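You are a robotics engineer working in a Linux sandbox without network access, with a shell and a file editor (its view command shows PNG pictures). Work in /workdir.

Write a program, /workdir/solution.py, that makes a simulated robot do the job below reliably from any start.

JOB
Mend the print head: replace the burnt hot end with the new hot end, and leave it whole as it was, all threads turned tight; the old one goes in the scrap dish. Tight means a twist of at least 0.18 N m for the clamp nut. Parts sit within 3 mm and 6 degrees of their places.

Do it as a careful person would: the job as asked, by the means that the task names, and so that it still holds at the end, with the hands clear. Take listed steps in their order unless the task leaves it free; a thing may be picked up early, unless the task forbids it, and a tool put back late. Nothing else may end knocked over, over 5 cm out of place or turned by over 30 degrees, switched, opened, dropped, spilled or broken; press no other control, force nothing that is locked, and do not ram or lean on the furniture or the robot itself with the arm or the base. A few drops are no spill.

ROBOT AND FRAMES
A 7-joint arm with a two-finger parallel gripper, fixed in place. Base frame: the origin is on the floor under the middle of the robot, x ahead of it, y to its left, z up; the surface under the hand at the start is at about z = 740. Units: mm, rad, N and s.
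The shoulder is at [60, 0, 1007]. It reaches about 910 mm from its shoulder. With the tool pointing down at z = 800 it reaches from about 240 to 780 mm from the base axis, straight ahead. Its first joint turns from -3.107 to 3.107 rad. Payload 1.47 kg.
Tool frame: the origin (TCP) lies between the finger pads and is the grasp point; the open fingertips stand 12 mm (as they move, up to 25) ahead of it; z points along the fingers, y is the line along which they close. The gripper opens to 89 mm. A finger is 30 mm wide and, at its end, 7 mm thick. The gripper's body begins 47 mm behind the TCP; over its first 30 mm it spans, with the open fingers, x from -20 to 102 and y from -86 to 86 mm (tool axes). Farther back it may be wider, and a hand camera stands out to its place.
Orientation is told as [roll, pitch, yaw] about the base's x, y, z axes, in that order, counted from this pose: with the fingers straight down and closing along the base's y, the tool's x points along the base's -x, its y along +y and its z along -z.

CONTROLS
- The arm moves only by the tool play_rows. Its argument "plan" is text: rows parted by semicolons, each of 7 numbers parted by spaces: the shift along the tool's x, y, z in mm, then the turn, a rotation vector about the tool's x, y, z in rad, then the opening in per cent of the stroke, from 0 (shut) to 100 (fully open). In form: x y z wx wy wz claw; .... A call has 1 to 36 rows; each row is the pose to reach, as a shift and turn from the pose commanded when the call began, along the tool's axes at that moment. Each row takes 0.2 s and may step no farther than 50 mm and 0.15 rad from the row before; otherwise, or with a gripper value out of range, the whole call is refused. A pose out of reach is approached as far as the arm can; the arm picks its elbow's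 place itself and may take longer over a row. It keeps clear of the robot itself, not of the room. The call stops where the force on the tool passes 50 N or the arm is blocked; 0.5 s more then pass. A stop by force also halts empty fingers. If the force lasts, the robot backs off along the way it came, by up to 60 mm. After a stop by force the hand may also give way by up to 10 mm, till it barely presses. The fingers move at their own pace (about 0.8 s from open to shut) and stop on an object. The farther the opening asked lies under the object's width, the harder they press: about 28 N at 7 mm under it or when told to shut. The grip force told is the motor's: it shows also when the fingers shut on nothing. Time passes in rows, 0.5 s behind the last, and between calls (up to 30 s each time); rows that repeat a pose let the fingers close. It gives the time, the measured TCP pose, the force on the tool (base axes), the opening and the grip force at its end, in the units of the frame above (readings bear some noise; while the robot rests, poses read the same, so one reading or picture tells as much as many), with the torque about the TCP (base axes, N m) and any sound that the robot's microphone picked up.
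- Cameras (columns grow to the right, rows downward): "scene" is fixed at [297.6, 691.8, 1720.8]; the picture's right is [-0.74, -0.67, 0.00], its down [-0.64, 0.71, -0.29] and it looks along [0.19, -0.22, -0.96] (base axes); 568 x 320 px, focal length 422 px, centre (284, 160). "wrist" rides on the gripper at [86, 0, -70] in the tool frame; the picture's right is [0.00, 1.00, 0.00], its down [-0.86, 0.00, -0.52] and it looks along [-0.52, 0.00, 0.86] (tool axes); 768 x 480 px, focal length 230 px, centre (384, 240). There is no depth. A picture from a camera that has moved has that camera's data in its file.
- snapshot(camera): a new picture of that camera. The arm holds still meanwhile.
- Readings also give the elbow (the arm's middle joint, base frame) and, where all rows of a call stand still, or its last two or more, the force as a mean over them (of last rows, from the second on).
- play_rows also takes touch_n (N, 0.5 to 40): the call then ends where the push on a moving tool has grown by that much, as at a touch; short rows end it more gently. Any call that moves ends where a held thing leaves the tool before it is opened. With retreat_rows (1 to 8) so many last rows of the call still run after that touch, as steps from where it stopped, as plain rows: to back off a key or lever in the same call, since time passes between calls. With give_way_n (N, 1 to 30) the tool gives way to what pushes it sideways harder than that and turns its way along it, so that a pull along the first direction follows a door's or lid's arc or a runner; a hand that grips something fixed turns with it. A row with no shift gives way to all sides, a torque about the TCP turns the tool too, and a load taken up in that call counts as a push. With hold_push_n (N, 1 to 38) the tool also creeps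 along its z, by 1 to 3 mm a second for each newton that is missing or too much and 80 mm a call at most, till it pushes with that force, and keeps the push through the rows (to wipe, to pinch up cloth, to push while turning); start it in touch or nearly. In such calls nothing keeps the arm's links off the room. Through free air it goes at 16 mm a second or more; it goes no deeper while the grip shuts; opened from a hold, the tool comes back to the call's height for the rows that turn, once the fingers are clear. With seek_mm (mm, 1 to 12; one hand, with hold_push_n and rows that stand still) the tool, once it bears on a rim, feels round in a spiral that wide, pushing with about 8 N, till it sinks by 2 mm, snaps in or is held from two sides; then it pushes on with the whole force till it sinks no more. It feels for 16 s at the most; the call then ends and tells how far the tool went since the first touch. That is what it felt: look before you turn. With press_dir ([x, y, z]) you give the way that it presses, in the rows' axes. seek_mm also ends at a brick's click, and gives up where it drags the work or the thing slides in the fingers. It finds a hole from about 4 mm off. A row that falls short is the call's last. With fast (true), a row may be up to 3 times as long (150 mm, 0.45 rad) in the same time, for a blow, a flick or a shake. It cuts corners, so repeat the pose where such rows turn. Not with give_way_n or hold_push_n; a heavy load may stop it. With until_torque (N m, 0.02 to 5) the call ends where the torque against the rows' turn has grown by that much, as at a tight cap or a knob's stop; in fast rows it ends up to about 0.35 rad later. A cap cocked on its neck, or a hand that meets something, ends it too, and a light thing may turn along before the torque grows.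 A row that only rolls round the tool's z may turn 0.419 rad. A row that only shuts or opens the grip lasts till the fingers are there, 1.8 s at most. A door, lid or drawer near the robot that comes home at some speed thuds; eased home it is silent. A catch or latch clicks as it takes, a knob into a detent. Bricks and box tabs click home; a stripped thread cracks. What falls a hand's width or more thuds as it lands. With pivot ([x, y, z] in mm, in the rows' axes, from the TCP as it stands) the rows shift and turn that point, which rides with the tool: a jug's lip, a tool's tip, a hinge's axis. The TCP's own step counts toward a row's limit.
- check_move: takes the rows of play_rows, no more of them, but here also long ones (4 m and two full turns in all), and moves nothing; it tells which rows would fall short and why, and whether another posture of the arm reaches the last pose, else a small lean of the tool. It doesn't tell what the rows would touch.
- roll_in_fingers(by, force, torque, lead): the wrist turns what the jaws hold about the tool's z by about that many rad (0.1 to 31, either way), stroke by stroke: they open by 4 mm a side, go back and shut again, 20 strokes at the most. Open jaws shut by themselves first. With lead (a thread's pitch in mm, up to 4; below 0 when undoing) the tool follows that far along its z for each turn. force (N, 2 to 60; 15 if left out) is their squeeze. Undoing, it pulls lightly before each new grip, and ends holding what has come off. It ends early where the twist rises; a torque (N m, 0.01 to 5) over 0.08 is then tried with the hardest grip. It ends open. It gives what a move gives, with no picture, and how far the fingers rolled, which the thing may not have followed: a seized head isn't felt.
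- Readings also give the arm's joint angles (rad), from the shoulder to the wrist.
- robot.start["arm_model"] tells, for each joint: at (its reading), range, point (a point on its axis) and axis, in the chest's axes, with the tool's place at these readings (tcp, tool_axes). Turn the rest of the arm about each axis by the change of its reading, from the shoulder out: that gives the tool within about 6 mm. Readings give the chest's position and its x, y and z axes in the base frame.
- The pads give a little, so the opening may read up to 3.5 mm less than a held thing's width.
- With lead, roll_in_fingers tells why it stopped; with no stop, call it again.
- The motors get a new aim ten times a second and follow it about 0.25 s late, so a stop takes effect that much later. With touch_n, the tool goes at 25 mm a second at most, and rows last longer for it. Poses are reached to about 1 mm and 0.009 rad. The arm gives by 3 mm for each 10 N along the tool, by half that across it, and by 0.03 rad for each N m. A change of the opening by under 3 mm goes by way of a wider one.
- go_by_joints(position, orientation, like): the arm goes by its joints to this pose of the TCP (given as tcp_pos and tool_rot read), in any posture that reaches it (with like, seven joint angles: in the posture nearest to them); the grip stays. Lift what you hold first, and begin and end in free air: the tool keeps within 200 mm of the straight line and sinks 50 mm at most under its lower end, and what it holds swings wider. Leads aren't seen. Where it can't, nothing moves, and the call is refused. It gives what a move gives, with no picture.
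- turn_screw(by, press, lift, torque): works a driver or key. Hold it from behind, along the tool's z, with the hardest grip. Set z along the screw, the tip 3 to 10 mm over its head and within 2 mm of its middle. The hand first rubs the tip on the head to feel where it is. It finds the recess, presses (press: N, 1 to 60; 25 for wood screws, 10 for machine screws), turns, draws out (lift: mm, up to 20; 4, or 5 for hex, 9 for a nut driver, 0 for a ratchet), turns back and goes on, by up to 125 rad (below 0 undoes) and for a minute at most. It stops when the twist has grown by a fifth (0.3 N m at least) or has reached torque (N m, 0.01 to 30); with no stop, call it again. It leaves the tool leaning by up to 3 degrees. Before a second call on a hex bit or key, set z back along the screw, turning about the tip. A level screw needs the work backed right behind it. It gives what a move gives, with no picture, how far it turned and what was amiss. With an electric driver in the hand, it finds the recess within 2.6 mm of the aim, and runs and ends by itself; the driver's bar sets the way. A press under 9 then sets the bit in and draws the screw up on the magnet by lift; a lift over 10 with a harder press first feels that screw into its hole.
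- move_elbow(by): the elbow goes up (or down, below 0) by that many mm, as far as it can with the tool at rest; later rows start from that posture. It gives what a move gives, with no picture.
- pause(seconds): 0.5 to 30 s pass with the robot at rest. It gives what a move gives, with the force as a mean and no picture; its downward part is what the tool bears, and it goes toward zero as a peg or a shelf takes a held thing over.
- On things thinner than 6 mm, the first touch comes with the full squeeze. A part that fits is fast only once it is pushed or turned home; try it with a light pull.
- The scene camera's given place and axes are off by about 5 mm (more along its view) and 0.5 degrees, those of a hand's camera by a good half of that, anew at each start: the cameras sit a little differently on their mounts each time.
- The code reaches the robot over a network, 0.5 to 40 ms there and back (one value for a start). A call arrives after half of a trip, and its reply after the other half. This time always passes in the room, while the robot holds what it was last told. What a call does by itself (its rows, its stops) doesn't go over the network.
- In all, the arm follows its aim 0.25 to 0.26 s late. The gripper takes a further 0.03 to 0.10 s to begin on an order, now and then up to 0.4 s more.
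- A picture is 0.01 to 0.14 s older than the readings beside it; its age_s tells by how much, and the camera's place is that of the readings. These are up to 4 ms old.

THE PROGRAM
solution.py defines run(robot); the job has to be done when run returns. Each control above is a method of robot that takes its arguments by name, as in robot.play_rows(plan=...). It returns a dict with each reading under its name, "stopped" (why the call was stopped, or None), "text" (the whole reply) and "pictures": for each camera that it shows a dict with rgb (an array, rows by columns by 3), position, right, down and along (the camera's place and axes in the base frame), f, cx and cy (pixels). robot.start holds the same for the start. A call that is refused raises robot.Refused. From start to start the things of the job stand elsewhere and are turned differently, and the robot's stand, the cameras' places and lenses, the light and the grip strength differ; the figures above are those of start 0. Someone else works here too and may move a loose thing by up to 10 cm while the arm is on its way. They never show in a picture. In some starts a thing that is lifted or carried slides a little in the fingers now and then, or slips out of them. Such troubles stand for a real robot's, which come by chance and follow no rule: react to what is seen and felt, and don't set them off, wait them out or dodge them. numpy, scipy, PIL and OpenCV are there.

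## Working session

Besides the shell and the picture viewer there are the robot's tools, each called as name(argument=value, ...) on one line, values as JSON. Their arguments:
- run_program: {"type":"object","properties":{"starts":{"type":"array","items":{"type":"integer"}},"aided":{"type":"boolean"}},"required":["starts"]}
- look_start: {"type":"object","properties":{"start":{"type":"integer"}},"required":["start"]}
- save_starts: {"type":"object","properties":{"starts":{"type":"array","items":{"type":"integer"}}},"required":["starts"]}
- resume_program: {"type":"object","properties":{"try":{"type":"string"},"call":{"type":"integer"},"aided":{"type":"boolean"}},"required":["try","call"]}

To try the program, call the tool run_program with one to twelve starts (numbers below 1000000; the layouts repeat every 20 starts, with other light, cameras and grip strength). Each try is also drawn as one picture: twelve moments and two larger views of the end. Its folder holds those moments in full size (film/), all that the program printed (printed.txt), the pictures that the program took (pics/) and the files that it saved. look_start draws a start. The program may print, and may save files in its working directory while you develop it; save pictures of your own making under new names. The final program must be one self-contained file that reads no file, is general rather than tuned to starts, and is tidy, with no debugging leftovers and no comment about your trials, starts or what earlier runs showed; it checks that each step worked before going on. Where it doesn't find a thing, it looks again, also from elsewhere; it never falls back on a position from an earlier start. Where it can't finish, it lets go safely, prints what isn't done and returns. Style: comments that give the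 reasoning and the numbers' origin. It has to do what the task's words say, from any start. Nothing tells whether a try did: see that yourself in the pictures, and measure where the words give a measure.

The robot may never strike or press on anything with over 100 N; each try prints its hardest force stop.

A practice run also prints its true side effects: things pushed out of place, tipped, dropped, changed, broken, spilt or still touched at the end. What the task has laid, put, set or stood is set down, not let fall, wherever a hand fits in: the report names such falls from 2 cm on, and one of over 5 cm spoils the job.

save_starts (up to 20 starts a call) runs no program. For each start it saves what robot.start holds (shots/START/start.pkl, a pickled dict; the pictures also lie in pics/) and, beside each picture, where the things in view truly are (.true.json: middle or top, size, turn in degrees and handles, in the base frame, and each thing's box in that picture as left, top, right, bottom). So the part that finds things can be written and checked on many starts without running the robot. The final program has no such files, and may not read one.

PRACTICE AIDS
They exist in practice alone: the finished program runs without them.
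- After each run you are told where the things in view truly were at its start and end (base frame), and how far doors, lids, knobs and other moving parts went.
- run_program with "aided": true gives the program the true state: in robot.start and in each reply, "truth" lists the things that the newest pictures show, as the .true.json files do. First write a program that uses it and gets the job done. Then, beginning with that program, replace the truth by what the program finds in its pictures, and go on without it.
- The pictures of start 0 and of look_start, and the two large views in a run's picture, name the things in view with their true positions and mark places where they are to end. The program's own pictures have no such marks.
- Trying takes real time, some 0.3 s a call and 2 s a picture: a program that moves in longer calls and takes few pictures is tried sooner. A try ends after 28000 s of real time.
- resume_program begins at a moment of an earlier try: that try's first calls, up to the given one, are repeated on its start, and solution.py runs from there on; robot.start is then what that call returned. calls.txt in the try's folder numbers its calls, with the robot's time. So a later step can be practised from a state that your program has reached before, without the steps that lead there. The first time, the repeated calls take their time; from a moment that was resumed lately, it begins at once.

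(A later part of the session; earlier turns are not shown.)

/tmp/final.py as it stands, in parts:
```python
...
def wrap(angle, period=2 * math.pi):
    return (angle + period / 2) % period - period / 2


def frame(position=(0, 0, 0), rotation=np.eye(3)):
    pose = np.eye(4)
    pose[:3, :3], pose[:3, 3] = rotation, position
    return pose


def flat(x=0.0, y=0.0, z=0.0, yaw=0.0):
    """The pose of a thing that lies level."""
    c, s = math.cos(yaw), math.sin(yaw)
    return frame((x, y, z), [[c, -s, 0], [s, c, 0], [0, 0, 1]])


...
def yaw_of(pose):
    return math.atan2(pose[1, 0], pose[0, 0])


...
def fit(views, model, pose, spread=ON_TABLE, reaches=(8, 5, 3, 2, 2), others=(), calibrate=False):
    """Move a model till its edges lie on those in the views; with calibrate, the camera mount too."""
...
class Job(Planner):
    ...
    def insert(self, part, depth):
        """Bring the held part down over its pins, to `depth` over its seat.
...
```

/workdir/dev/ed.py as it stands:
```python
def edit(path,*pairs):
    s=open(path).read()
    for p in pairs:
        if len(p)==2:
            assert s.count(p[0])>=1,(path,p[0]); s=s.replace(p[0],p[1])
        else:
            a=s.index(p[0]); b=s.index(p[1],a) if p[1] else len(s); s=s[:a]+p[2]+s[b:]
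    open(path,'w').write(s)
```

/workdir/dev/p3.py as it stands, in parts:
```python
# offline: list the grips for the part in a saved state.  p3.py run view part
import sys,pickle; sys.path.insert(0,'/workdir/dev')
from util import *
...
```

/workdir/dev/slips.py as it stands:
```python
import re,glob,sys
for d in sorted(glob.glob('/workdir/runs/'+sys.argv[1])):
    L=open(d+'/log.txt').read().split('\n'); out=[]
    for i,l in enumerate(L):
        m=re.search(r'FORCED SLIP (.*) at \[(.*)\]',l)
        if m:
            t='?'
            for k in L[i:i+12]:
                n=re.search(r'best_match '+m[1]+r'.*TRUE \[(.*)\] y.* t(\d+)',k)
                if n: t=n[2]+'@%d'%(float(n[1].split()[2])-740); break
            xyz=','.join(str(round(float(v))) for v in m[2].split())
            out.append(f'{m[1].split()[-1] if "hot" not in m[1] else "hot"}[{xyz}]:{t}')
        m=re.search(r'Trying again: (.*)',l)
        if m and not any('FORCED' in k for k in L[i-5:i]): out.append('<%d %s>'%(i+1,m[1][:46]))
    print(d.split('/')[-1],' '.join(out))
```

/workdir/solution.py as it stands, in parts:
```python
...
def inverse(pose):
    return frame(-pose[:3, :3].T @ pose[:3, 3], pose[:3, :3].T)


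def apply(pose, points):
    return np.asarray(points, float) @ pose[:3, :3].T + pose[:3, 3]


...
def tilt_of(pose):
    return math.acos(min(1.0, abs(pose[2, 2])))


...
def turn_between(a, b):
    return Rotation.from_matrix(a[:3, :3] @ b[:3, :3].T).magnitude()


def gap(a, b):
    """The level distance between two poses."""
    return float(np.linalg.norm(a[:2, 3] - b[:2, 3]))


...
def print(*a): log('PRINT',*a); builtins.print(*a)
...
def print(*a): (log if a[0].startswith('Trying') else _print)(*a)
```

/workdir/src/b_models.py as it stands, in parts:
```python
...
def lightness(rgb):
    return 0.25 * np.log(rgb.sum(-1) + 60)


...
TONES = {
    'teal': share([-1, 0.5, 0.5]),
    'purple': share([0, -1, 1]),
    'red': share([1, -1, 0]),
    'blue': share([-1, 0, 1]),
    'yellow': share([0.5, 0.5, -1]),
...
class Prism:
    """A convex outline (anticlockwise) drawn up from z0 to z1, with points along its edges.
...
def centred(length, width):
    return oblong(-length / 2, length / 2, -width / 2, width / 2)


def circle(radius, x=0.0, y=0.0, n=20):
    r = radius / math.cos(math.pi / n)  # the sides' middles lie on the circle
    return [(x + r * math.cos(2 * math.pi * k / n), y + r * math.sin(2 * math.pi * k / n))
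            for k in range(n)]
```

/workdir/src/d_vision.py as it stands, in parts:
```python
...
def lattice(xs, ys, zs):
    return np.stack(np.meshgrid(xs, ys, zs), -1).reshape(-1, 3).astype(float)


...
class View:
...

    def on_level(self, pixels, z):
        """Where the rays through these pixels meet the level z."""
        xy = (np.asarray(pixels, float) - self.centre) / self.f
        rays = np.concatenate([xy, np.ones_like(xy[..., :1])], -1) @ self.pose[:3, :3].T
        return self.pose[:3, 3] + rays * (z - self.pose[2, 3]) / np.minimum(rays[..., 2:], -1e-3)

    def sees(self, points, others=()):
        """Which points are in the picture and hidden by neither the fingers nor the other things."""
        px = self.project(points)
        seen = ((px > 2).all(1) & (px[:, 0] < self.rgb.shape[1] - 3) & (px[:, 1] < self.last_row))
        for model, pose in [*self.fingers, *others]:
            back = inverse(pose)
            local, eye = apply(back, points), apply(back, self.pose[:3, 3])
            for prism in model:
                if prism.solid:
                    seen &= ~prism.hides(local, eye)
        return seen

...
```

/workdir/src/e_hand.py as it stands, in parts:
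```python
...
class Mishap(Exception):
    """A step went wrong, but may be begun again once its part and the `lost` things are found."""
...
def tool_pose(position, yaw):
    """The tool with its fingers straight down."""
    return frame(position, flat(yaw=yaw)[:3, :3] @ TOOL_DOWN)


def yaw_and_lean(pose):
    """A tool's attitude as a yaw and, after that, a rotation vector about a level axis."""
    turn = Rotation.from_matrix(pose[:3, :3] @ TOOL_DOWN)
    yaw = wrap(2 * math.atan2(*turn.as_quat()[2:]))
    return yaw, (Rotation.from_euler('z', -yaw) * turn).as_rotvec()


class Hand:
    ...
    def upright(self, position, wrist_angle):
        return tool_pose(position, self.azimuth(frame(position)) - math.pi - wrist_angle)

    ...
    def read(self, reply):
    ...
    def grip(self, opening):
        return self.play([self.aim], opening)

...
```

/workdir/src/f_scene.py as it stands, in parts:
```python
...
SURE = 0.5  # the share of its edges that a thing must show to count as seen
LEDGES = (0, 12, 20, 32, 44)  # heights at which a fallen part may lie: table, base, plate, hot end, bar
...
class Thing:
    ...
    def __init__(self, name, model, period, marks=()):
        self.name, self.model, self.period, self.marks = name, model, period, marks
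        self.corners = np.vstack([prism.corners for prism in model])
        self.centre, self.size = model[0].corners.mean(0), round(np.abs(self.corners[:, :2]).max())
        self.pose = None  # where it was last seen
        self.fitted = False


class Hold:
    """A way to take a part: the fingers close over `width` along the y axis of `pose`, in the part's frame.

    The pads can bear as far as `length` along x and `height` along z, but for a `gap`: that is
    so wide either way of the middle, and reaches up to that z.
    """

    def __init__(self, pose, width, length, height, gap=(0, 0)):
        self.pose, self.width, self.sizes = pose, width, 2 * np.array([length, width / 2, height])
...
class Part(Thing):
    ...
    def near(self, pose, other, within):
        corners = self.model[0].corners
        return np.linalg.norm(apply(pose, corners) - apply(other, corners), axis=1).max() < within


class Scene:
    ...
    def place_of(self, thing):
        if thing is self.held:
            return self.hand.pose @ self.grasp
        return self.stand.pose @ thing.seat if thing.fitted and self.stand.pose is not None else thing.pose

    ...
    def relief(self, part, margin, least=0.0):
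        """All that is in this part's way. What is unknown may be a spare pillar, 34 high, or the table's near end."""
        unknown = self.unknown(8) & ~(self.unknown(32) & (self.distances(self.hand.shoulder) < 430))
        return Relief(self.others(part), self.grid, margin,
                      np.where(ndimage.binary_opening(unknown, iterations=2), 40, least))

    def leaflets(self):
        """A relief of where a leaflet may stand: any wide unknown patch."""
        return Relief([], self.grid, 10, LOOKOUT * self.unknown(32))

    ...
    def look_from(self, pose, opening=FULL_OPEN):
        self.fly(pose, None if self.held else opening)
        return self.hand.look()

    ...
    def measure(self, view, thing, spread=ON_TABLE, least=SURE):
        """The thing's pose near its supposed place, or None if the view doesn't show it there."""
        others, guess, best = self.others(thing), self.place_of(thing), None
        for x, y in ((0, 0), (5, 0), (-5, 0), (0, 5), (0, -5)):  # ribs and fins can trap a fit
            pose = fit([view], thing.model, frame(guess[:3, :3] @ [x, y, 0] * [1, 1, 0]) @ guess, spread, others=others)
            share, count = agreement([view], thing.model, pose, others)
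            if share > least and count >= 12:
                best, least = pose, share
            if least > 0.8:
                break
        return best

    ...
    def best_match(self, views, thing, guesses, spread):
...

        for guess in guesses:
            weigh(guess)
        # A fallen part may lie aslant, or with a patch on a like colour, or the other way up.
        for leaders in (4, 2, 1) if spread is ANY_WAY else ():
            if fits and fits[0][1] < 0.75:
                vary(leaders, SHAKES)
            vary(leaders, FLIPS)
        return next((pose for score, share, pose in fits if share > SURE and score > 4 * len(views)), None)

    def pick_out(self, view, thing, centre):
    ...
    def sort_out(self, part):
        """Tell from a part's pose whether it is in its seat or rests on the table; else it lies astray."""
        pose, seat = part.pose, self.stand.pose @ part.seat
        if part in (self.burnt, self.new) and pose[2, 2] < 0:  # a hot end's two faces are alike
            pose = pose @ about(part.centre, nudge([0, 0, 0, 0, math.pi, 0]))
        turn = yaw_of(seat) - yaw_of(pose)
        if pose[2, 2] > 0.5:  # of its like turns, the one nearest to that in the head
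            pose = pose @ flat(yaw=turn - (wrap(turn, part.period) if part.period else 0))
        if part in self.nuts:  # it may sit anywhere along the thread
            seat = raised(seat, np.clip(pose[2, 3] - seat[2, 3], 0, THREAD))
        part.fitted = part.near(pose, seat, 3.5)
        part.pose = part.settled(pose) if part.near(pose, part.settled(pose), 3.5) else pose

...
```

run_program(starts=[16,19,13,5,6,10], aided=true)

```text
start 16: the program ran to its end; ended at 1509 s after 556 calls; force stops 0; side effects: none; picture: runs/031_start16/film.png
truly, at the start (base frame, mm): print head stand middle [567.0, 86.0, 765.0], turned -59.0 degrees; new hot end middle [716.0, 314.0, 747.0], turned -102.0 degrees; clamp bar middle [567.0, 86.0, 780.0], turned -59.0 degrees; cooling fan middle [567.0, 86.0, 785.0], turned -59.0 degrees; fan cowl middle [567.0, 86.0, 779.0], turned -59.0 degrees; burnt hot end middle [559.0, 81.0, 765.0], turned -59.0 degrees; dish top [732.0, 62.0, 744.0], turned -102.0 degrees; short spacer middle [545.0, 510.0, 745.0], turned -90.0 degrees; short spacer middle [595.0, 510.0, 745.0], turned -90.0 degrees; pillar middle [545.0, 560.0, 757.0], turned -90.0 degrees; long spacer middle [645.0, 510.0, 751.0], turned -90.0 degrees; pillar middle [595.0, 560.0, 757.0], turned -90.0 degrees; scrap dish middle [732.0, 62.0, 754.0], turned -102.0 degrees
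truly, at the end (base frame, mm): print head stand middle [566.0, 87.0, 765.0], turned -60.0 degrees; new hot end middle [559.0, 82.0, 765.0], turned -60.0 degrees; clamp bar middle [567.0, 88.0, 780.0], turned -61.0 degrees; cooling fan middle [566.0, 87.0, 785.0], turned -60.0 degrees; fan cowl middle [566.0, 87.0, 779.0], turned -60.0 degrees; burnt hot end middle [732.0, 61.0, 751.0], turned 168.0 degrees; dish top [732.0, 62.0, 744.0], turned -102.0 degrees; scrap dish middle [732.0, 62.0, 754.0], turned -102.0 degrees; print head leaflet middle [923.0, 87.0, 873.0], turned -89.0 degrees
The new hot end is in, the head is whole and tight, and the burnt one is in the scrap dish.

start 19: the program ran to its end; ended at 1367 s after 541 calls; force stops 0; side effects: none; picture: runs/031_start19/film.png
truly, at the start (base frame, mm): print head stand middle [598.0, 96.0, 765.0], turned -126.0 degrees; new hot end middle [641.0, 398.0, 747.0], turned 12.0 degrees; clamp bar middle [598.0, 96.0, 780.0], turned -126.0 degrees; cooling fan middle [598.0, 96.0, 785.0], turned -126.0 degrees; fan cowl middle [598.0, 96.0, 779.0], turned -126.0 degrees; burnt hot end middle [590.0, 102.0, 765.0], turned -126.0 degrees; dish top [781.0, 119.0, 744.0], turned -64.0 degrees
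truly, at the end (base frame, mm): print head stand middle [597.0, 96.0, 765.0], turned -126.0 degrees; new hot end middle [590.0, 102.0, 765.0], turned -127.0 degrees; clamp bar middle [597.0, 96.0, 780.0], turned -126.0 degrees; cooling fan middle [597.0, 96.0, 785.0], turned 54.0 degrees; fan cowl middle [597.0, 96.0, 779.0], turned -126.0 degrees; burnt hot end middle [783.0, 111.0, 751.0], turned 26.0 degrees; dish top [781.0, 119.0, 744.0], turned -64.0 degrees; scrap dish middle [781.0, 119.0, 754.0], turned -64.0 degrees; print head leaflet middle [983.0, 118.0, 873.0], turned -90.0 degrees
The new hot end is in, the head is whole and tight, and the burnt one is in the scrap dish.

start 13: the program ran to its end; ended at 1509 s after 564 calls; force stops 0; side effects: none; picture: runs/031_start13/film.png
truly, at the start (base frame, mm): print head stand middle [619.0, 239.0, 765.0], turned -99.0 degrees; new hot end middle [596.0, 408.0, 747.0], turned 73.0 degrees; cooling fan middle [619.0, 239.0, 785.0], turned -99.0 degrees; fan cowl middle [619.0, 239.0, 779.0], turned -99.0 degrees; burnt hot end middle [610.0, 241.0, 765.0], turned -99.0 degrees; dish top [792.0, 119.0, 744.0], turned -76.0 degrees
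truly, at the end (base frame, mm): print head stand middle [617.0, 240.0, 765.0], turned -97.0 degrees; new hot end middle [607.0, 241.0, 765.0], turned -97.0 degrees; clamp bar middle [617.0, 240.0, 780.0], turned -98.0 degrees; cooling fan middle [617.0, 240.0, 785.0], turned -97.0 degrees; fan cowl middle [617.0, 240.0, 779.0], turned 83.0 degrees; burnt hot end middle [793.0, 119.0, 751.0], turned 14.0 degrees; dish top [792.0, 119.0, 744.0], turned -76.0 degrees; scrap dish middle [792.0, 119.0, 754.0], turned -76.0 degrees; short spacer middle [595.0, 510.0, 745.0], turned -90.0 degrees; short spacer middle [645.0, 510.0, 745.0], turned -90.0 degrees; long spacer middle [695.0, 510.0, 751.0], turned -90.0 degrees; thumb nut middle [750.0, 510.0, 747.0], turned -90.0 degrees; pillar middle [595.0, 560.0, 757.0], turned -90.0 degrees; pillar middle [645.0, 560.0, 757.0], turned -90.0 degrees; pillar middle [695.0, 560.0, 757.0], turned -90.0 degrees; print head leaflet middle [968.0, 123.0, 873.0], turned -89.0 degrees
The new hot end is in, the head is whole and tight, and the burnt one is in the scrap dish.

start 5: the program ran to its end; ended at 1289 s after 501 calls; force stops 0; side effects: none; picture: runs/031_start5/film.png
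truly, at the start (base frame, mm): print head stand middle [720.0, 237.0, 765.0], turned -86.0 degrees; new hot end middle [625.0, 385.0, 747.0], turned -169.0 degrees; cooling fan middle [720.0, 237.0, 785.0], turned -86.0 degrees; fan cowl middle [720.0, 237.0, 779.0], turned -86.0 degrees; burnt hot end middle [710.0, 237.0, 765.0], turned -86.0 degrees; dish top [641.0, 9.0, 744.0], turned -74.0 degrees; scrap dish middle [641.0, 9.0, 754.0], turned -74.0 degrees
truly, at the end (base frame, mm): print head stand middle [719.0, 238.0, 765.0], turned -86.0 degrees; new hot end middle [709.0, 236.0, 765.0], turned -86.0 degrees; clamp bar middle [719.0, 238.0, 780.0], turned -86.0 degrees; cooling fan middle [718.0, 237.0, 785.0], turned -86.0 degrees; fan cowl middle [719.0, 238.0, 779.0], turned -85.0 degrees; burnt hot end middle [641.0, 9.0, 751.0], turned 16.0 degrees; dish top [641.0, 9.0, 744.0], turned -74.0 degrees; print head leaflet middle [917.0, 147.0, 873.0], turned -92.0 degrees; scrap dish middle [641.0, 9.0, 754.0], turned -74.0 degrees; thumb nut middle [700.0, 560.0, 747.0], turned -90.0 degrees; long spacer middle [645.0, 560.0, 751.0], turned -90.0 degrees; short spacer middle [595.0, 560.0, 745.0], turned -90.0 degrees; short spacer middle [545.0, 560.0, 745.0], turned -90.0 degrees; pillar middle [695.0, 610.0, 757.0], turned -90.0 degrees; thumb nut middle [750.0, 605.0, 747.0], turned -90.0 degrees; pillar middle [645.0, 610.0, 757.0], turned -90.0 degrees
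The new hot end is in, the head is whole and tight, and the burnt one is in the scrap dish.

start 6: the program ran to its end; ended at 1338 s after 490 calls; force stops 0; side effects: none; picture: runs/031_start6/film.png
truly, at the start (base frame, mm): print head stand middle [573.0, 46.0, 765.0], turned -65.0 degrees; new hot end middle [726.0, 319.0, 747.0], turned 171.0 degrees; cooling fan middle [573.0, 46.0, 785.0], turned -65.0 degrees; fan cowl middle [573.0, 46.0, 779.0], turned -65.0 degrees; burnt hot end middle [564.0, 42.0, 765.0], turned -65.0 degrees; dish top [747.0, -16.0, 744.0], turned -103.0 degrees; scrap dish middle [747.0, -16.0, 754.0], turned -103.0 degrees
truly, at the end (base frame, mm): print head stand middle [572.0, 46.0, 765.0], turned -65.0 degrees; new hot end middle [563.0, 42.0, 765.0], turned -65.0 degrees; clamp bar middle [572.0, 46.0, 780.0], turned -65.0 degrees; cooling fan middle [572.0, 46.0, 785.0], turned -65.0 degrees; fan cowl middle [572.0, 46.0, 779.0], turned -64.0 degrees; burnt hot end middle [748.0, -18.0, 751.0], turned 166.0 degrees; dish top [747.0, -16.0, 744.0], turned -103.0 degrees; scrap dish middle [747.0, -16.0, 754.0], turned -103.0 degrees; print head leaflet middle [968.0, 101.0, 873.0], turned -89.0 degrees
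The new hot end is in, the head is whole and tight, and the burnt one is in the scrap dish.

start 10: the program ran to its end; ended at 1935 s after 735 calls; force stops 0; side effects: none; picture: runs/031_start10/film.png
truly, at the start (base frame, mm): print head stand middle [570.0, 192.0, 765.0], turned -73.0 degrees; new hot end middle [768.0, 405.0, 747.0], turned -34.0 degrees; cooling fan middle [570.0, 192.0, 785.0], turned -73.0 degrees; fan cowl middle [570.0, 192.0, 779.0], turned -73.0 degrees; burnt hot end middle [561.0, 189.0, 765.0], turned -73.0 degrees; dish top [724.0, 49.0, 744.0], turned -93.0 degrees; short spacer middle [545.0, 510.0, 745.0], turned -90.0 degrees
truly, at the end (base frame, mm): print head stand middle [571.0, 197.0, 765.0], turned -79.0 degrees; new hot end middle [562.0, 195.0, 765.0], turned -79.0 degrees; clamp bar middle [571.0, 197.0, 780.0], turned -79.0 degrees; cooling fan middle [572.0, 197.0, 785.0], turned -79.0 degrees; fan cowl middle [571.0, 197.0, 779.0], turned -79.0 degrees; burnt hot end middle [726.0, 49.0, 751.0], turned 177.0 degrees; dish top [725.0, 50.0, 744.0], turned -93.0 degrees; scrap dish middle [725.0, 50.0, 754.0], turned -93.0 degrees; print head leaflet middle [905.0, 103.0, 873.0], turned -90.0 degrees; short spacer middle [595.0, 510.0, 745.0], turned -90.0 degrees; short spacer middle [545.0, 510.0, 745.0], turned -90.0 degrees; long spacer middle [645.0, 510.0, 751.0], turned -90.0 degrees; thumb nut middle [700.0, 510.0, 747.0], turned -90.0 degrees; pillar middle [595.0, 560.0, 757.0], turned -90.0 degrees; pillar middle [545.0, 560.0, 757.0], turned -90.0 degrees; pillar middle [645.0, 560.0, 757.0], turned -90.0 degrees
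The new hot end is in, the head is whole and tight, and the burnt one is in the scrap dish.
```

```bash
cd /workdir && cp -r src /tmp/src_031 && cat > /tmp/e1.py <<'EOF'
import sys; sys.path.insert(0,'/workdir/dev')
from ed import edit
edit('src/f_scene.py',
("""        self.fitted = False


class Hold:""","""        self.fitted = False

    def turned_like(self, pose, other):
        \"\"\"Of the poses that look the same as this one, the one whose turn is nearest to the other's.\"\"\"
        if other is None or pose[2, 2] < 0.5:
            return pose
        turn = yaw_of(other) - yaw_of(pose)
        return pose @ flat(yaw=turn - (wrap(turn, self.period) if self.period else 0))


class Hold:"""),
("""        return next((pose for score, share, pose in fits if share > SURE and score > 4 * len(views)), None)
""","""        for score, share, pose in fits:
            if share > SURE and score > 4 * len(views):
                return thing.turned_like(pose, self.place_of(thing))  # so it goes back the way round it was
        return None
"""),
("""        turn = yaw_of(seat) - yaw_of(pose)
        if pose[2, 2] > 0.5:  # of its like turns, the one nearest to that in the head
            pose = pose @ flat(yaw=turn - (wrap(turn, part.period) if part.period else 0))
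""",""),
("part.fitted = part.near(pose, seat, 3.5)","part.fitted = part.near(part.turned_like(pose, seat), seat, 3.5)"),
("""        \"\"\"All that is in this part's way. What is unknown may be a spare pillar, 34 high, or the table's near end.\"\"\"
""","""        \"\"\"All that is in this part's way.

        What is unknown may be a spare pillar, 34 high; but a wide patch near the robot is the table's end.
        \"\"\"
"""),
("""            pose = fit([view], thing.model, frame(guess[:3, :3] @ [x, y, 0] * [1, 1, 0]) @ guess, spread, others=others)
""","""            shifted = frame(guess[:3, :3] @ [x, y, 0] * [1, 1, 0]) @ guess
            pose = fit([view], thing.model, shifted, spread, others=others)
"""),
)
EOF
python3 /tmp/e1.py && awk 'length>110 {print FILENAME": "FNR": "length": "$0}' src/*.py; for f in src/*.py; do echo "== $f"; head -3 $f | cut -c1-60; echo ...; tail -3 $f | cut -c1-60; done
```

```text
src/b_models.py: 24: 111:     'steel': lambda rgb: (1.5 * TONES['blue'](rgb) + 0.5 * lightness(rgb)  # bluer than the table, but no paint
src/c_parts.py: 15: 111: FAN = [Prism(centred(39.8, 39.8), 0, 10, 'dark'), Prism(circle(8.1), 10, 10, 'white', mark=True)]  # with label
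src/d_vision.py: 28: 113:     """Points on the hand's outside, in the tool frame, while the fingers close from the opening to the width."""
src/d_vision.py: 34: 111:     body = lattice(np.linspace(-23, 105, 12), np.linspace(-86, 86, 15), -45)  # as described, and a little more
src/d_vision.py: 78: 111:         for corners in (apply(pose, prism.corners) for model, pose in things for prism in model if prism.tone):
src/e_hand.py: 65: 112:         """How many mm short of full stretch the arm is at this tool pose, or at each of some shifts from it."""
src/e_hand.py: 77: 113:         radius = np.linalg.norm(pose[:2, 3] - self.wrist_behind * pose[:2, 2] - self.shoulder[:2])  # the wrist's
src/e_hand.py: 80: 111:                  and abs(self.wrist_angle(pose)) + 0.7 * lean < WRIST_SWING)  # a lean adds to the wrist's turn
src/e_hand.py: 169: 114:         """Like a line, but the tool travels upright and leans only on the spot, which keeps the arm's posture."""
src/e_hand.py: 170: 111:         stops = [tool_pose(pose[:3, 3], yaw_and_lean(pose)[0]) for pose in (start, end) if tilt_of(pose) > 0.1]
src/f_scene.py: 48: 112:         xs, zs = (step * np.arange(-(half // step), half // step + 1) for half, step in zip(halves, self.steps))
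src/f_scene.py: 228: 111:         sag = max(-(points @ pose[2, :3]).min() for pose in (hand.aim, target))  # 25, but for a leaning camera
src/f_scene.py: 232: 115:         if gap(hand.aim, target) > 12 or turn_between(hand.aim, target) > 0.2 or opening not in (None, hand.asked):
src/f_scene.py: 236: 113:                 raise Mishap(f'the arm did not arrive as planned: {reply["stopped"] or "its wrist has flipped"}')
src/f_scene.py: 267: 114:         """High poses that see all the table twice over. They keep near the stand: there are walls farther off."""
src/f_scene.py: 347: 112:         """Take a loose thing's pose from this view. Returns how far it has moved, endless if it isn't there."""
src/f_scene.py: 435: 111:         views = [self.look_from(hand.upright(over, wrist_angle) @ flat(aside)) for wrist_angle, aside in sides]
src/f_scene.py: 448: 115:         guesses = self.guesses(views, thing, centre, 170, LEDGES if loose else [0], 6 if thing in self.nuts else 3)
src/g_plan.py: 42: 113:         hand, tight, wide, leaflets = self.hand, self.relief(part, 1), self.relief(part, margin), self.leaflets()
src/g_plan.py: 67: 112:                      + 2 * self.bare_share(tool @ flat(90), 0, 60))  # a camera over table is far from a leaflet
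src/g_plan.py: 71: 111:                 # Where a fingertip reaches the table first, the part has the last few millimetres to go alone.
src/g_plan.py: 86: 111:                 if abs(face[2, 1]) > 0.2:  # by a slanting part the lower finger may only fit at half the slant
src/g_plan.py: 130: 112:         """A pose on free table for the held part; unless it is upright there, one where it can be turned on."""
src/h_job.py: 42: 111:         self.grasp, self.pinched, self.down = inverse(hand.pose) @ self.place_of(part), hand.opening, grip.down
src/h_job.py: 76: 113:         """Lower the held part onto the goal. Returns how much too early it touches; endless if it never does."""
src/h_job.py: 96: 112:         # It may have sunk 12 in the fingers. If it touches earlier still, at place after place, it hangs askew.
src/h_job.py: 171: 113:         """Measure the stand afresh and allow for a part that has sunk between the pads. True if that is seen."""
== src/a_head.py
"""Swap the hot end of a print head.

The leaflet's order of assembly is hot end, clamp bar, two n
...
    """The level distance between two poses."""
    return float(np.linalg.norm(a[:2, 3] - b[:2, 3]))

== src/b_models.py

# ----------------------------------------------------------

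...
    return [(x + r * math.cos(2 * math.pi * k / n), y + r * 
            for k in range(n)]

== src/c_parts.py
# The things of the job, measured in close pictures. Each fr
# in the middle of the thing's foot; the first prism is the 
# Sizes are those of the visible edges, which rounded corner
...
OPEN_HEAD = [Prism(centred(115.6, 45.6), 32, 40, 'purple', s


== src/d_vision.py

# ----------------------------------------------------------

...
        """The least height over the relief of a set of poin
        cells = self.cells(points).clip(0, len(self.heights)
        return (points[..., 2] - self.heights[cells[..., 1],
== src/e_hand.py

# ----------------------------------------------------------

...
    def look(self):
        picture = self.robot.snapshot(camera='wrist')['pictu
        return View(picture, self.mount, self.pose, self.ope
== src/f_scene.py

# ----------------------------------------------------------

...
            self.search(part)


== src/g_plan.py

# --------------------------------------------------------- 

...
            raise Stuck(f'there is no free table for the {pa
        return goals[0]

== src/h_job.py
# ----------------------------------------------------------

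class Job(Planner):
...
    except (Stuck, robot.Refused) as trouble:
        print(f'Stopped: {trouble}. Not done: {"; ".join(ste
    job.withdraw()
```

```bash
cd /workdir && python3 dev/slips.py '031_*' | head -80; ls runs/031_start19
```

```text
031_start10 cowl[-21,-18,74]:93@56 fan[-67,-70,50]:19@6 nut[-49,-124,34]:0@0 nut[53,-52,48]:0@12 bar[-100,-20,59]:16@16 <106 the clamp bar slipped out of the fingers.> hot[116,68,47]:12@6 <132 the fingers did not get round the burnt hot en> <139 the fingers did not get round the burnt hot en> <146 the fingers did not get round the burnt hot en> hot[-115,143,48]:0@0 bar[-41,-8,59]:12@9 <200 the clamp bar slipped out of the fingers.> <216 the clamp bar slipped out of the fingers.> nut[-48,-89,34]:0@0 nut[53,-51,56]:0@12 fan[0,0,62]:17@8 cowl[185,-16,100]:180@0 <410 the cowl does not go onto its pins.>
031_start13 cowl[78,-33,74]:180@41 fan[25,-179,34]:0@0 nut[-44,0,66]:0@46 nut[67,-82,48]:180@14 bar[116,18,59]:19@16 hot[38,78,59]:0@0 hot[-61,-20,59]:0@18 <158 the new hot end slipped out of the fingers.> bar[151,23,35]:0@0 nut[-44,0,57]:0@46 nut[83,-141,35]:0@0 fan[7,-96,37]:0@0 cowl[25,-12,74]:180@42
031_start16 cowl[-139,-20,74]:8@10 fan[86,-109,34]:0@0 nut[-102,-59,36]:180@14 nut[32,-153,34]:0@0 bar[-49,-170,34]:0@0 hot[47,51,59]:20@7 hot[-104,241,34]:0@0 bar[-43,-145,34]:0@0 nut[-54,-10,59]:180@13 nut[44,0,51]:? <246 the second nut has shifted in the fingers.> fan[107,-129,34]:0@0 cowl[0,0,69]:0@19
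031_start19 cowl[196,25,46]:0@0 <25 the cowl slipped out of the fingers.> fan[-2,-45,62]:26@37 nut[-16,-6,59]:0@40 nut[66,-128,34]:0@0 bar[-10,-10,59]:0@32 hot[-81,79,37]:0@18 hot[-193,-88,34]:0@0 bar[-76,-80,38]:0@0 nut[-44,0,59]:0@40 nut[57,-77,45]:0@0 fan[-1,-27,62]:180@10 cowl[146,27,62]:0@0
031_start5 cowl[35,-107,46]:0@0 fan[-31,-78,47]:19@6 nut[59,-82,34]:0@0 nut[23,-122,34]:0@0 bar[-39,-123,38]:7@7 hot[40,-17,59]:0@18 hot[-84,-48,59]:16@8 bar[-75,-233,50]:0@0 nut[-44,0,54]:46@48 nut[44,0,59]:61@48 fan[-27,-64,60]:0@0 cowl[23,-81,62]:0@0
031_start6 cowl[16,-23,74]:180@42 fan[86,-44,62]:18@6 nut[-138,-103,34]:180@14 nut[1,-158,34]:0@0 bar[-13,7,59]:0@32 hot[65,58,59]:0@0 hot[-131,49,36]:0@0 bar[-92,108,34]:0@0 nut[-44,0,59]:29@43 nut[44,0,51]:? fan[100,-48,50]:0@0 cowl[91,-130,46]:0@0
calls.txt
film
film.png
free.png
log.txt
pics
printed.txt
solution.py
v004.png
v007.png
v010.png
v012.png
v014.png
v017.png
v024.png
v026.png
v028.png
v032.png
v036.png
v039.png
v041.png
v043.png
v047.png
v054.png
v059.png
v061.png
v065.png
v076.png
v079.png
v096.png
v098.png
v100.png
v104.png
v115.png
v118.png
v138.png
v140.png
v142.png
v146.png
v153.png
v155.png
v157.png
v161.png
v171.png
v174.png
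v181.png
v183.png
v185.png
v189.png
v196.png
v202.png
v203.png
v206.png
v212.png
v215.png
v217.png
v219.png
v222.png
v227.png
v234.png
v236.png
v240.png
v244.png
v250.png
v253.png
v257.png
v260.png
v262.png
v264.png
v268.png
v273.png
v279.png
v282.png
v286.png
v289.png
v295.png
v298.png
v302.png
v305.png
v307.png
v309.png
v313.png
v324.png
v327.png
v331.png
v334.png
v353.png
v356.png
v360.png
v363.png
v365.png
v367.png
v371.png
v375.png
v381.png
v384.png
v388.png
v391.png
v410.png
v413.png
v417.png
v420.png
v422.png
v424.png
v429.png
v433.png
v441.png
v446.png
v451.png
v459.png
v463.png
v467.png
v470.png
v476.png
v479.png
v483.png
v486.png
v488.png
v490.png
v494.png
v496.png
v498.png
v500.png
v503.png
v508.png
v515.png
v518.png
v522.png
v526.png
v532.png
v539.png
views.pkl
```

```bash
cd /workdir && cat > /tmp/e2.py <<'EOF'
import sys; sys.path.insert(0,'/workdir/dev')
from ed import edit
edit('src/b_models.py',
("""    'steel': lambda rgb: (1.5 * TONES['blue'](rgb) + 0.5 * lightness(rgb)  # bluer than the table, but no paint
""","""    # Steel is bluer than the table, but less so than any paint.
    'steel': lambda rgb: (1.5 * TONES['blue'](rgb) + 0.5 * lightness(rgb)
"""))
edit('src/c_parts.py',
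("""FAN = [Prism(centred(39.8, 39.8), 0, 10, 'dark'), Prism(circle(8.1), 10, 10, 'white', mark=True)]  # with label
""","""FAN = [Prism(centred(39.8, 39.8), 0, 10, 'dark'),
       Prism(circle(8.1), 10, 10, 'white', mark=True)]  # label
"""))
edit('src/d_vision.py',
('''"""Points on the hand's outside, in the tool frame, while the fingers close from the opening to the width."""''',
 '''"""Points on the hand's outside, in the tool frame, as the fingers close from the opening to the width."""'''),
("""    body = lattice(np.linspace(-23, 105, 12), np.linspace(-86, 86, 15), -45)  # as described, and a little more
""","""    body = lattice(np.linspace(-23, 105, 12), np.linspace(-86, 86, 15), -45)  # as described, with a margin
"""),
("""        for corners in (apply(pose, prism.corners) for model, pose in things for prism in model if prism.tone):
""","""        solids = [apply(pose, prism.corners) for model, pose in things for prism in model if prism.tone]
        for corners in solids:
"""))
edit('src/e_hand.py',
('''"""How many mm short of full stretch the arm is at this tool pose, or at each of some shifts from it."""''',
 '''"""How many mm short of full stretch the arm is at this tool pose, or at some shifts from it."""'''),
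("""        radius = np.linalg.norm(pose[:2, 3] - self.wrist_behind * pose[:2, 2] - self.shoulder[:2])  # the wrist's
""","""        wrist = pose[:2, 3] - self.wrist_behind * pose[:2, 2]
        radius = np.linalg.norm(wrist - self.shoulder[:2])
"""),
("  # a lean adds to the wrist's turn","  # a lean adds to that turn"),
('''"""Like a line, but the tool travels upright and leans only on the spot, which keeps the arm's posture."""''',
 '''"""Like a line, but the tool travels upright and leans only on the spot: so the posture is kept."""'''),
("""        stops = [tool_pose(pose[:3, 3], yaw_and_lean(pose)[0]) for pose in (start, end) if tilt_of(pose) > 0.1]
""","""        stops = [tool_pose(pose[:3, 3], yaw_and_lean(pose)[0])
                 for pose in (start, end) if tilt_of(pose) > 0.1]
"""))
edit('src/f_scene.py',
("""        xs, zs = (step * np.arange(-(half // step), half // step + 1) for half, step in zip(halves, self.steps))
""","""        xs, zs = (step * np.arange(-(half // step), half // step + 1)
                  for half, step in zip(halves, self.steps))
"""),
("""        sag = max(-(points @ pose[2, :3]).min() for pose in (hand.aim, target))  # 25, but for a leaning camera
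""","""        # An upright hand reaches 25 under the TCP; a leaning one may hang lower.
        sag = max(-(points @ pose[2, :3]).min() for pose in (hand.aim, target))
"""),
("""        if gap(hand.aim, target) > 12 or turn_between(hand.aim, target) > 0.2 or opening not in (None, hand.asked):
""","""        if (gap(hand.aim, target) > 12 or turn_between(hand.aim, target) > 0.2
                or opening not in (None, hand.asked)):
"""),
("""raise Mishap(f'the arm did not arrive as planned: {reply["stopped"] or "its wrist has flipped"}')""",
 """raise Mishap(f'the arm did not arrive: {reply["stopped"] or "its wrist has flipped"}')"""),
('''"""High poses that see all the table twice over. They keep near the stand: there are walls farther off."""''',
 '''"""High poses that see all the table twice over. They keep near the stand, away from any wall."""'''),
('''"""Take a loose thing's pose from this view. Returns how far it has moved, endless if it isn't there."""''',
 '''"""Take a loose thing's pose from this view. Returns how far it has moved; inf if it isn't there."""'''),
("""        views = [self.look_from(hand.upright(over, wrist_angle) @ flat(aside)) for wrist_angle, aside in sides]
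""","""        views = [self.look_from(hand.upright(over, angle) @ flat(aside)) for angle, aside in sides]
"""),
("""        guesses = self.guesses(views, thing, centre, 170, LEDGES if loose else [0], 6 if thing in self.nuts else 3)
""","""        count = 6 if thing in self.nuts else 3  # posts, the twin and the spares all look like a nut
        guesses = self.guesses(views, thing, centre, 170, LEDGES if loose else [0], count)
"""))
edit('src/g_plan.py',
("""        hand, tight, wide, leaflets = self.hand, self.relief(part, 1), self.relief(part, margin), self.leaflets()
""","""        hand, leaflets = self.hand, self.leaflets()
        tight, wide = self.relief(part, 1), self.relief(part, margin)
"""),
("  # a camera over table is far from a leaflet","  # keeps the camera off the leaflets"),
("# Where a fingertip reaches the table first, the part has the last few millimetres to go alone.",
 "# Where a fingertip reaches the table first, the part goes the last few mm alone."),
("# by a slanting part the lower finger may only fit at half the slant","# by a slanting part the lower finger may fit at half the slant"),
('''"""A pose on free table for the held part; unless it is upright there, one where it can be turned on."""''',
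 '''"""A pose on free table for the held part; if not upright there, one where it can be turned on."""'''))
edit('src/h_job.py',
("""        self.grasp, self.pinched, self.down = inverse(hand.pose) @ self.place_of(part), hand.opening, grip.down
""","""        self.grasp = inverse(hand.pose) @ self.place_of(part)
        self.pinched, self.down = hand.opening, grip.down
"""),
('''"""Lower the held part onto the goal. Returns how much too early it touches; endless if it never does."""''',
 '''"""Lower the held part onto the goal. Returns how much too early it touches; inf if it never does."""'''),
("# It may have sunk 12 in the fingers. If it touches earlier still, at place after place, it hangs askew.",
 "# It may have sunk 12 in the fingers. If it touches earlier still at two places, it hangs askew."),
('''"""Measure the stand afresh and allow for a part that has sunk between the pads. True if that is seen."""''',
 '''"""Measure the stand afresh, and how far the part has sunk between the pads. True if it is seen."""'''))
EOF
python3 /tmp/e2.py && awk 'length>110 {print FILENAME": "FNR": "length": "$0}' src/*.py
cat > dev/final.py <<'EOF'
import glob,re,ast,builtins
text='\n\n\n'.join(open(f).read().strip('\n') for f in sorted(glob.glob('/workdir/src/*.py')))+'\n'
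open('/workdir/solution.py','w').write(text)
tree=ast.parse(text)
# crude unused / undefined name check
defs={}
for n in ast.walk(tree):
    if isinstance(n,(ast.FunctionDef,ast.ClassDef)): defs[n.name]=n.lineno
    elif isinstance(n,(ast.Import,ast.ImportFrom)):
        for a in n.names: defs[a.asname or a.name]=n.lineno
    elif isinstance(n,ast.Name) and isinstance(n.ctx,ast.Store): defs.setdefault(n.id,n.lineno)
    elif isinstance(n,ast.Attribute) and isinstance(n.ctx,ast.Store): defs.setdefault(n.attr,n.lineno)
    elif isinstance(n,ast.arg): defs.setdefault(n.arg,n.lineno)
    elif isinstance(n,ast.ExceptHandler) and n.name: defs.setdefault(n.name,n.lineno)
used={n.id for n in ast.walk(tree) if isinstance(n,ast.Name) and isinstance(n.ctx,ast.Load)}
attrs={n.attr for n in ast.walk(tree) if isinstance(n,ast.Attribute) and isinstance(n.ctx,ast.Load)}
print('unused',{k:v for k,v in defs.items() if k not in used|attrs})
print('undefined',[k for k in used if k not in defs and not hasattr(builtins,k)])
for f in ast.walk(tree):
    if isinstance(f,ast.FunctionDef):
        st={n.id for n in ast.walk(f) if isinstance(n,ast.Name) and isinstance(n.ctx,ast.Store)}|{a.arg for a in f.args.args}
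        ld={n.id for n in ast.walk(f) if isinstance(n,ast.Name) and isinstance(n.ctx,ast.Load)}
        if st-ld-{'_','self'}: print('unused local',f.name,st-ld-{'_','self'})
print(len(text.split('\n')),'lines')
EOF
python3 dev/final.py; grep -n "^# ---" solution.py
```

```text
unused {'run': 1752, 'on_level': 292, '_': 503}
undefined []
unused local candidates {'score'}
1763 lines
21:# ------------------------------------------------------------------ geometry
94:# -------------------------------------------------------------------- models
237:# -------------------------------------------------------------------- vision
530:# --------------------------------------------------------------------- motion
759:# ------------------------------------------------------------------ the scene
1255:# --------------------------------------------------------- grips and free places
1410:# -------------------------------------------------------------------- the job
```

```bash
cd /workdir && grep -ln on_level dev/*.py; cat > /tmp/e3.py <<'EOF'
import sys,re,glob; sys.path.insert(0,'/workdir/dev')
from ed import edit
edit('src/d_vision.py',("    def on_level(self","    def sees(self",""))
for f in glob.glob('src/*.py'):
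    s=open(f).read()
    s=re.sub(r'^( *)# -+ (.+)$',lambda m:m[1]+'# '+'-'*(79-len(m[1])-3-len(m[2]))+' '+m[2],s,flags=re.M)
    open(f,'w').write(s)
EOF
python3 /tmp/e3.py; python3 dev/final.py; python3 -c "
import solution; print('ok')"; grep -n "# ---" solution.py; grep -n -i -E "trial|start [0-9]|run [0-9]|debug|truth|open\(|pickle" solution.py; cp -r src /tmp/src_032
```

```text
unused {'run': 1746, '_': 497}
undefined []
unused local candidates {'score'}
1757 lines
ok
21:# -------------------------------------------------------------------- geometry
94:# ---------------------------------------------------------------------- models
237:# ---------------------------------------------------------------------- vision
524:# ---------------------------------------------------------------------- motion
753:# ------------------------------------------------------------------- the scene
939:    # ------------------------------------------------------------------ moving
1003:    # ---------------------------------------------------------- the first look
1085:    # ---------------------------------------------------------- finding things
1249:# ------------------------------------------------------- grips and free places
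1404:# --------------------------------------------------------------------- the job
1409:    # -------------------------------------------------------------- picking up
1474:    # ------------------------------------------------------------ setting down
1561:    # ----------------------------------------------------------------- fitting
1638:    # ----------------------------------------------------------------- threads
1706:    # ------------------------------------------------------------------- steps
```

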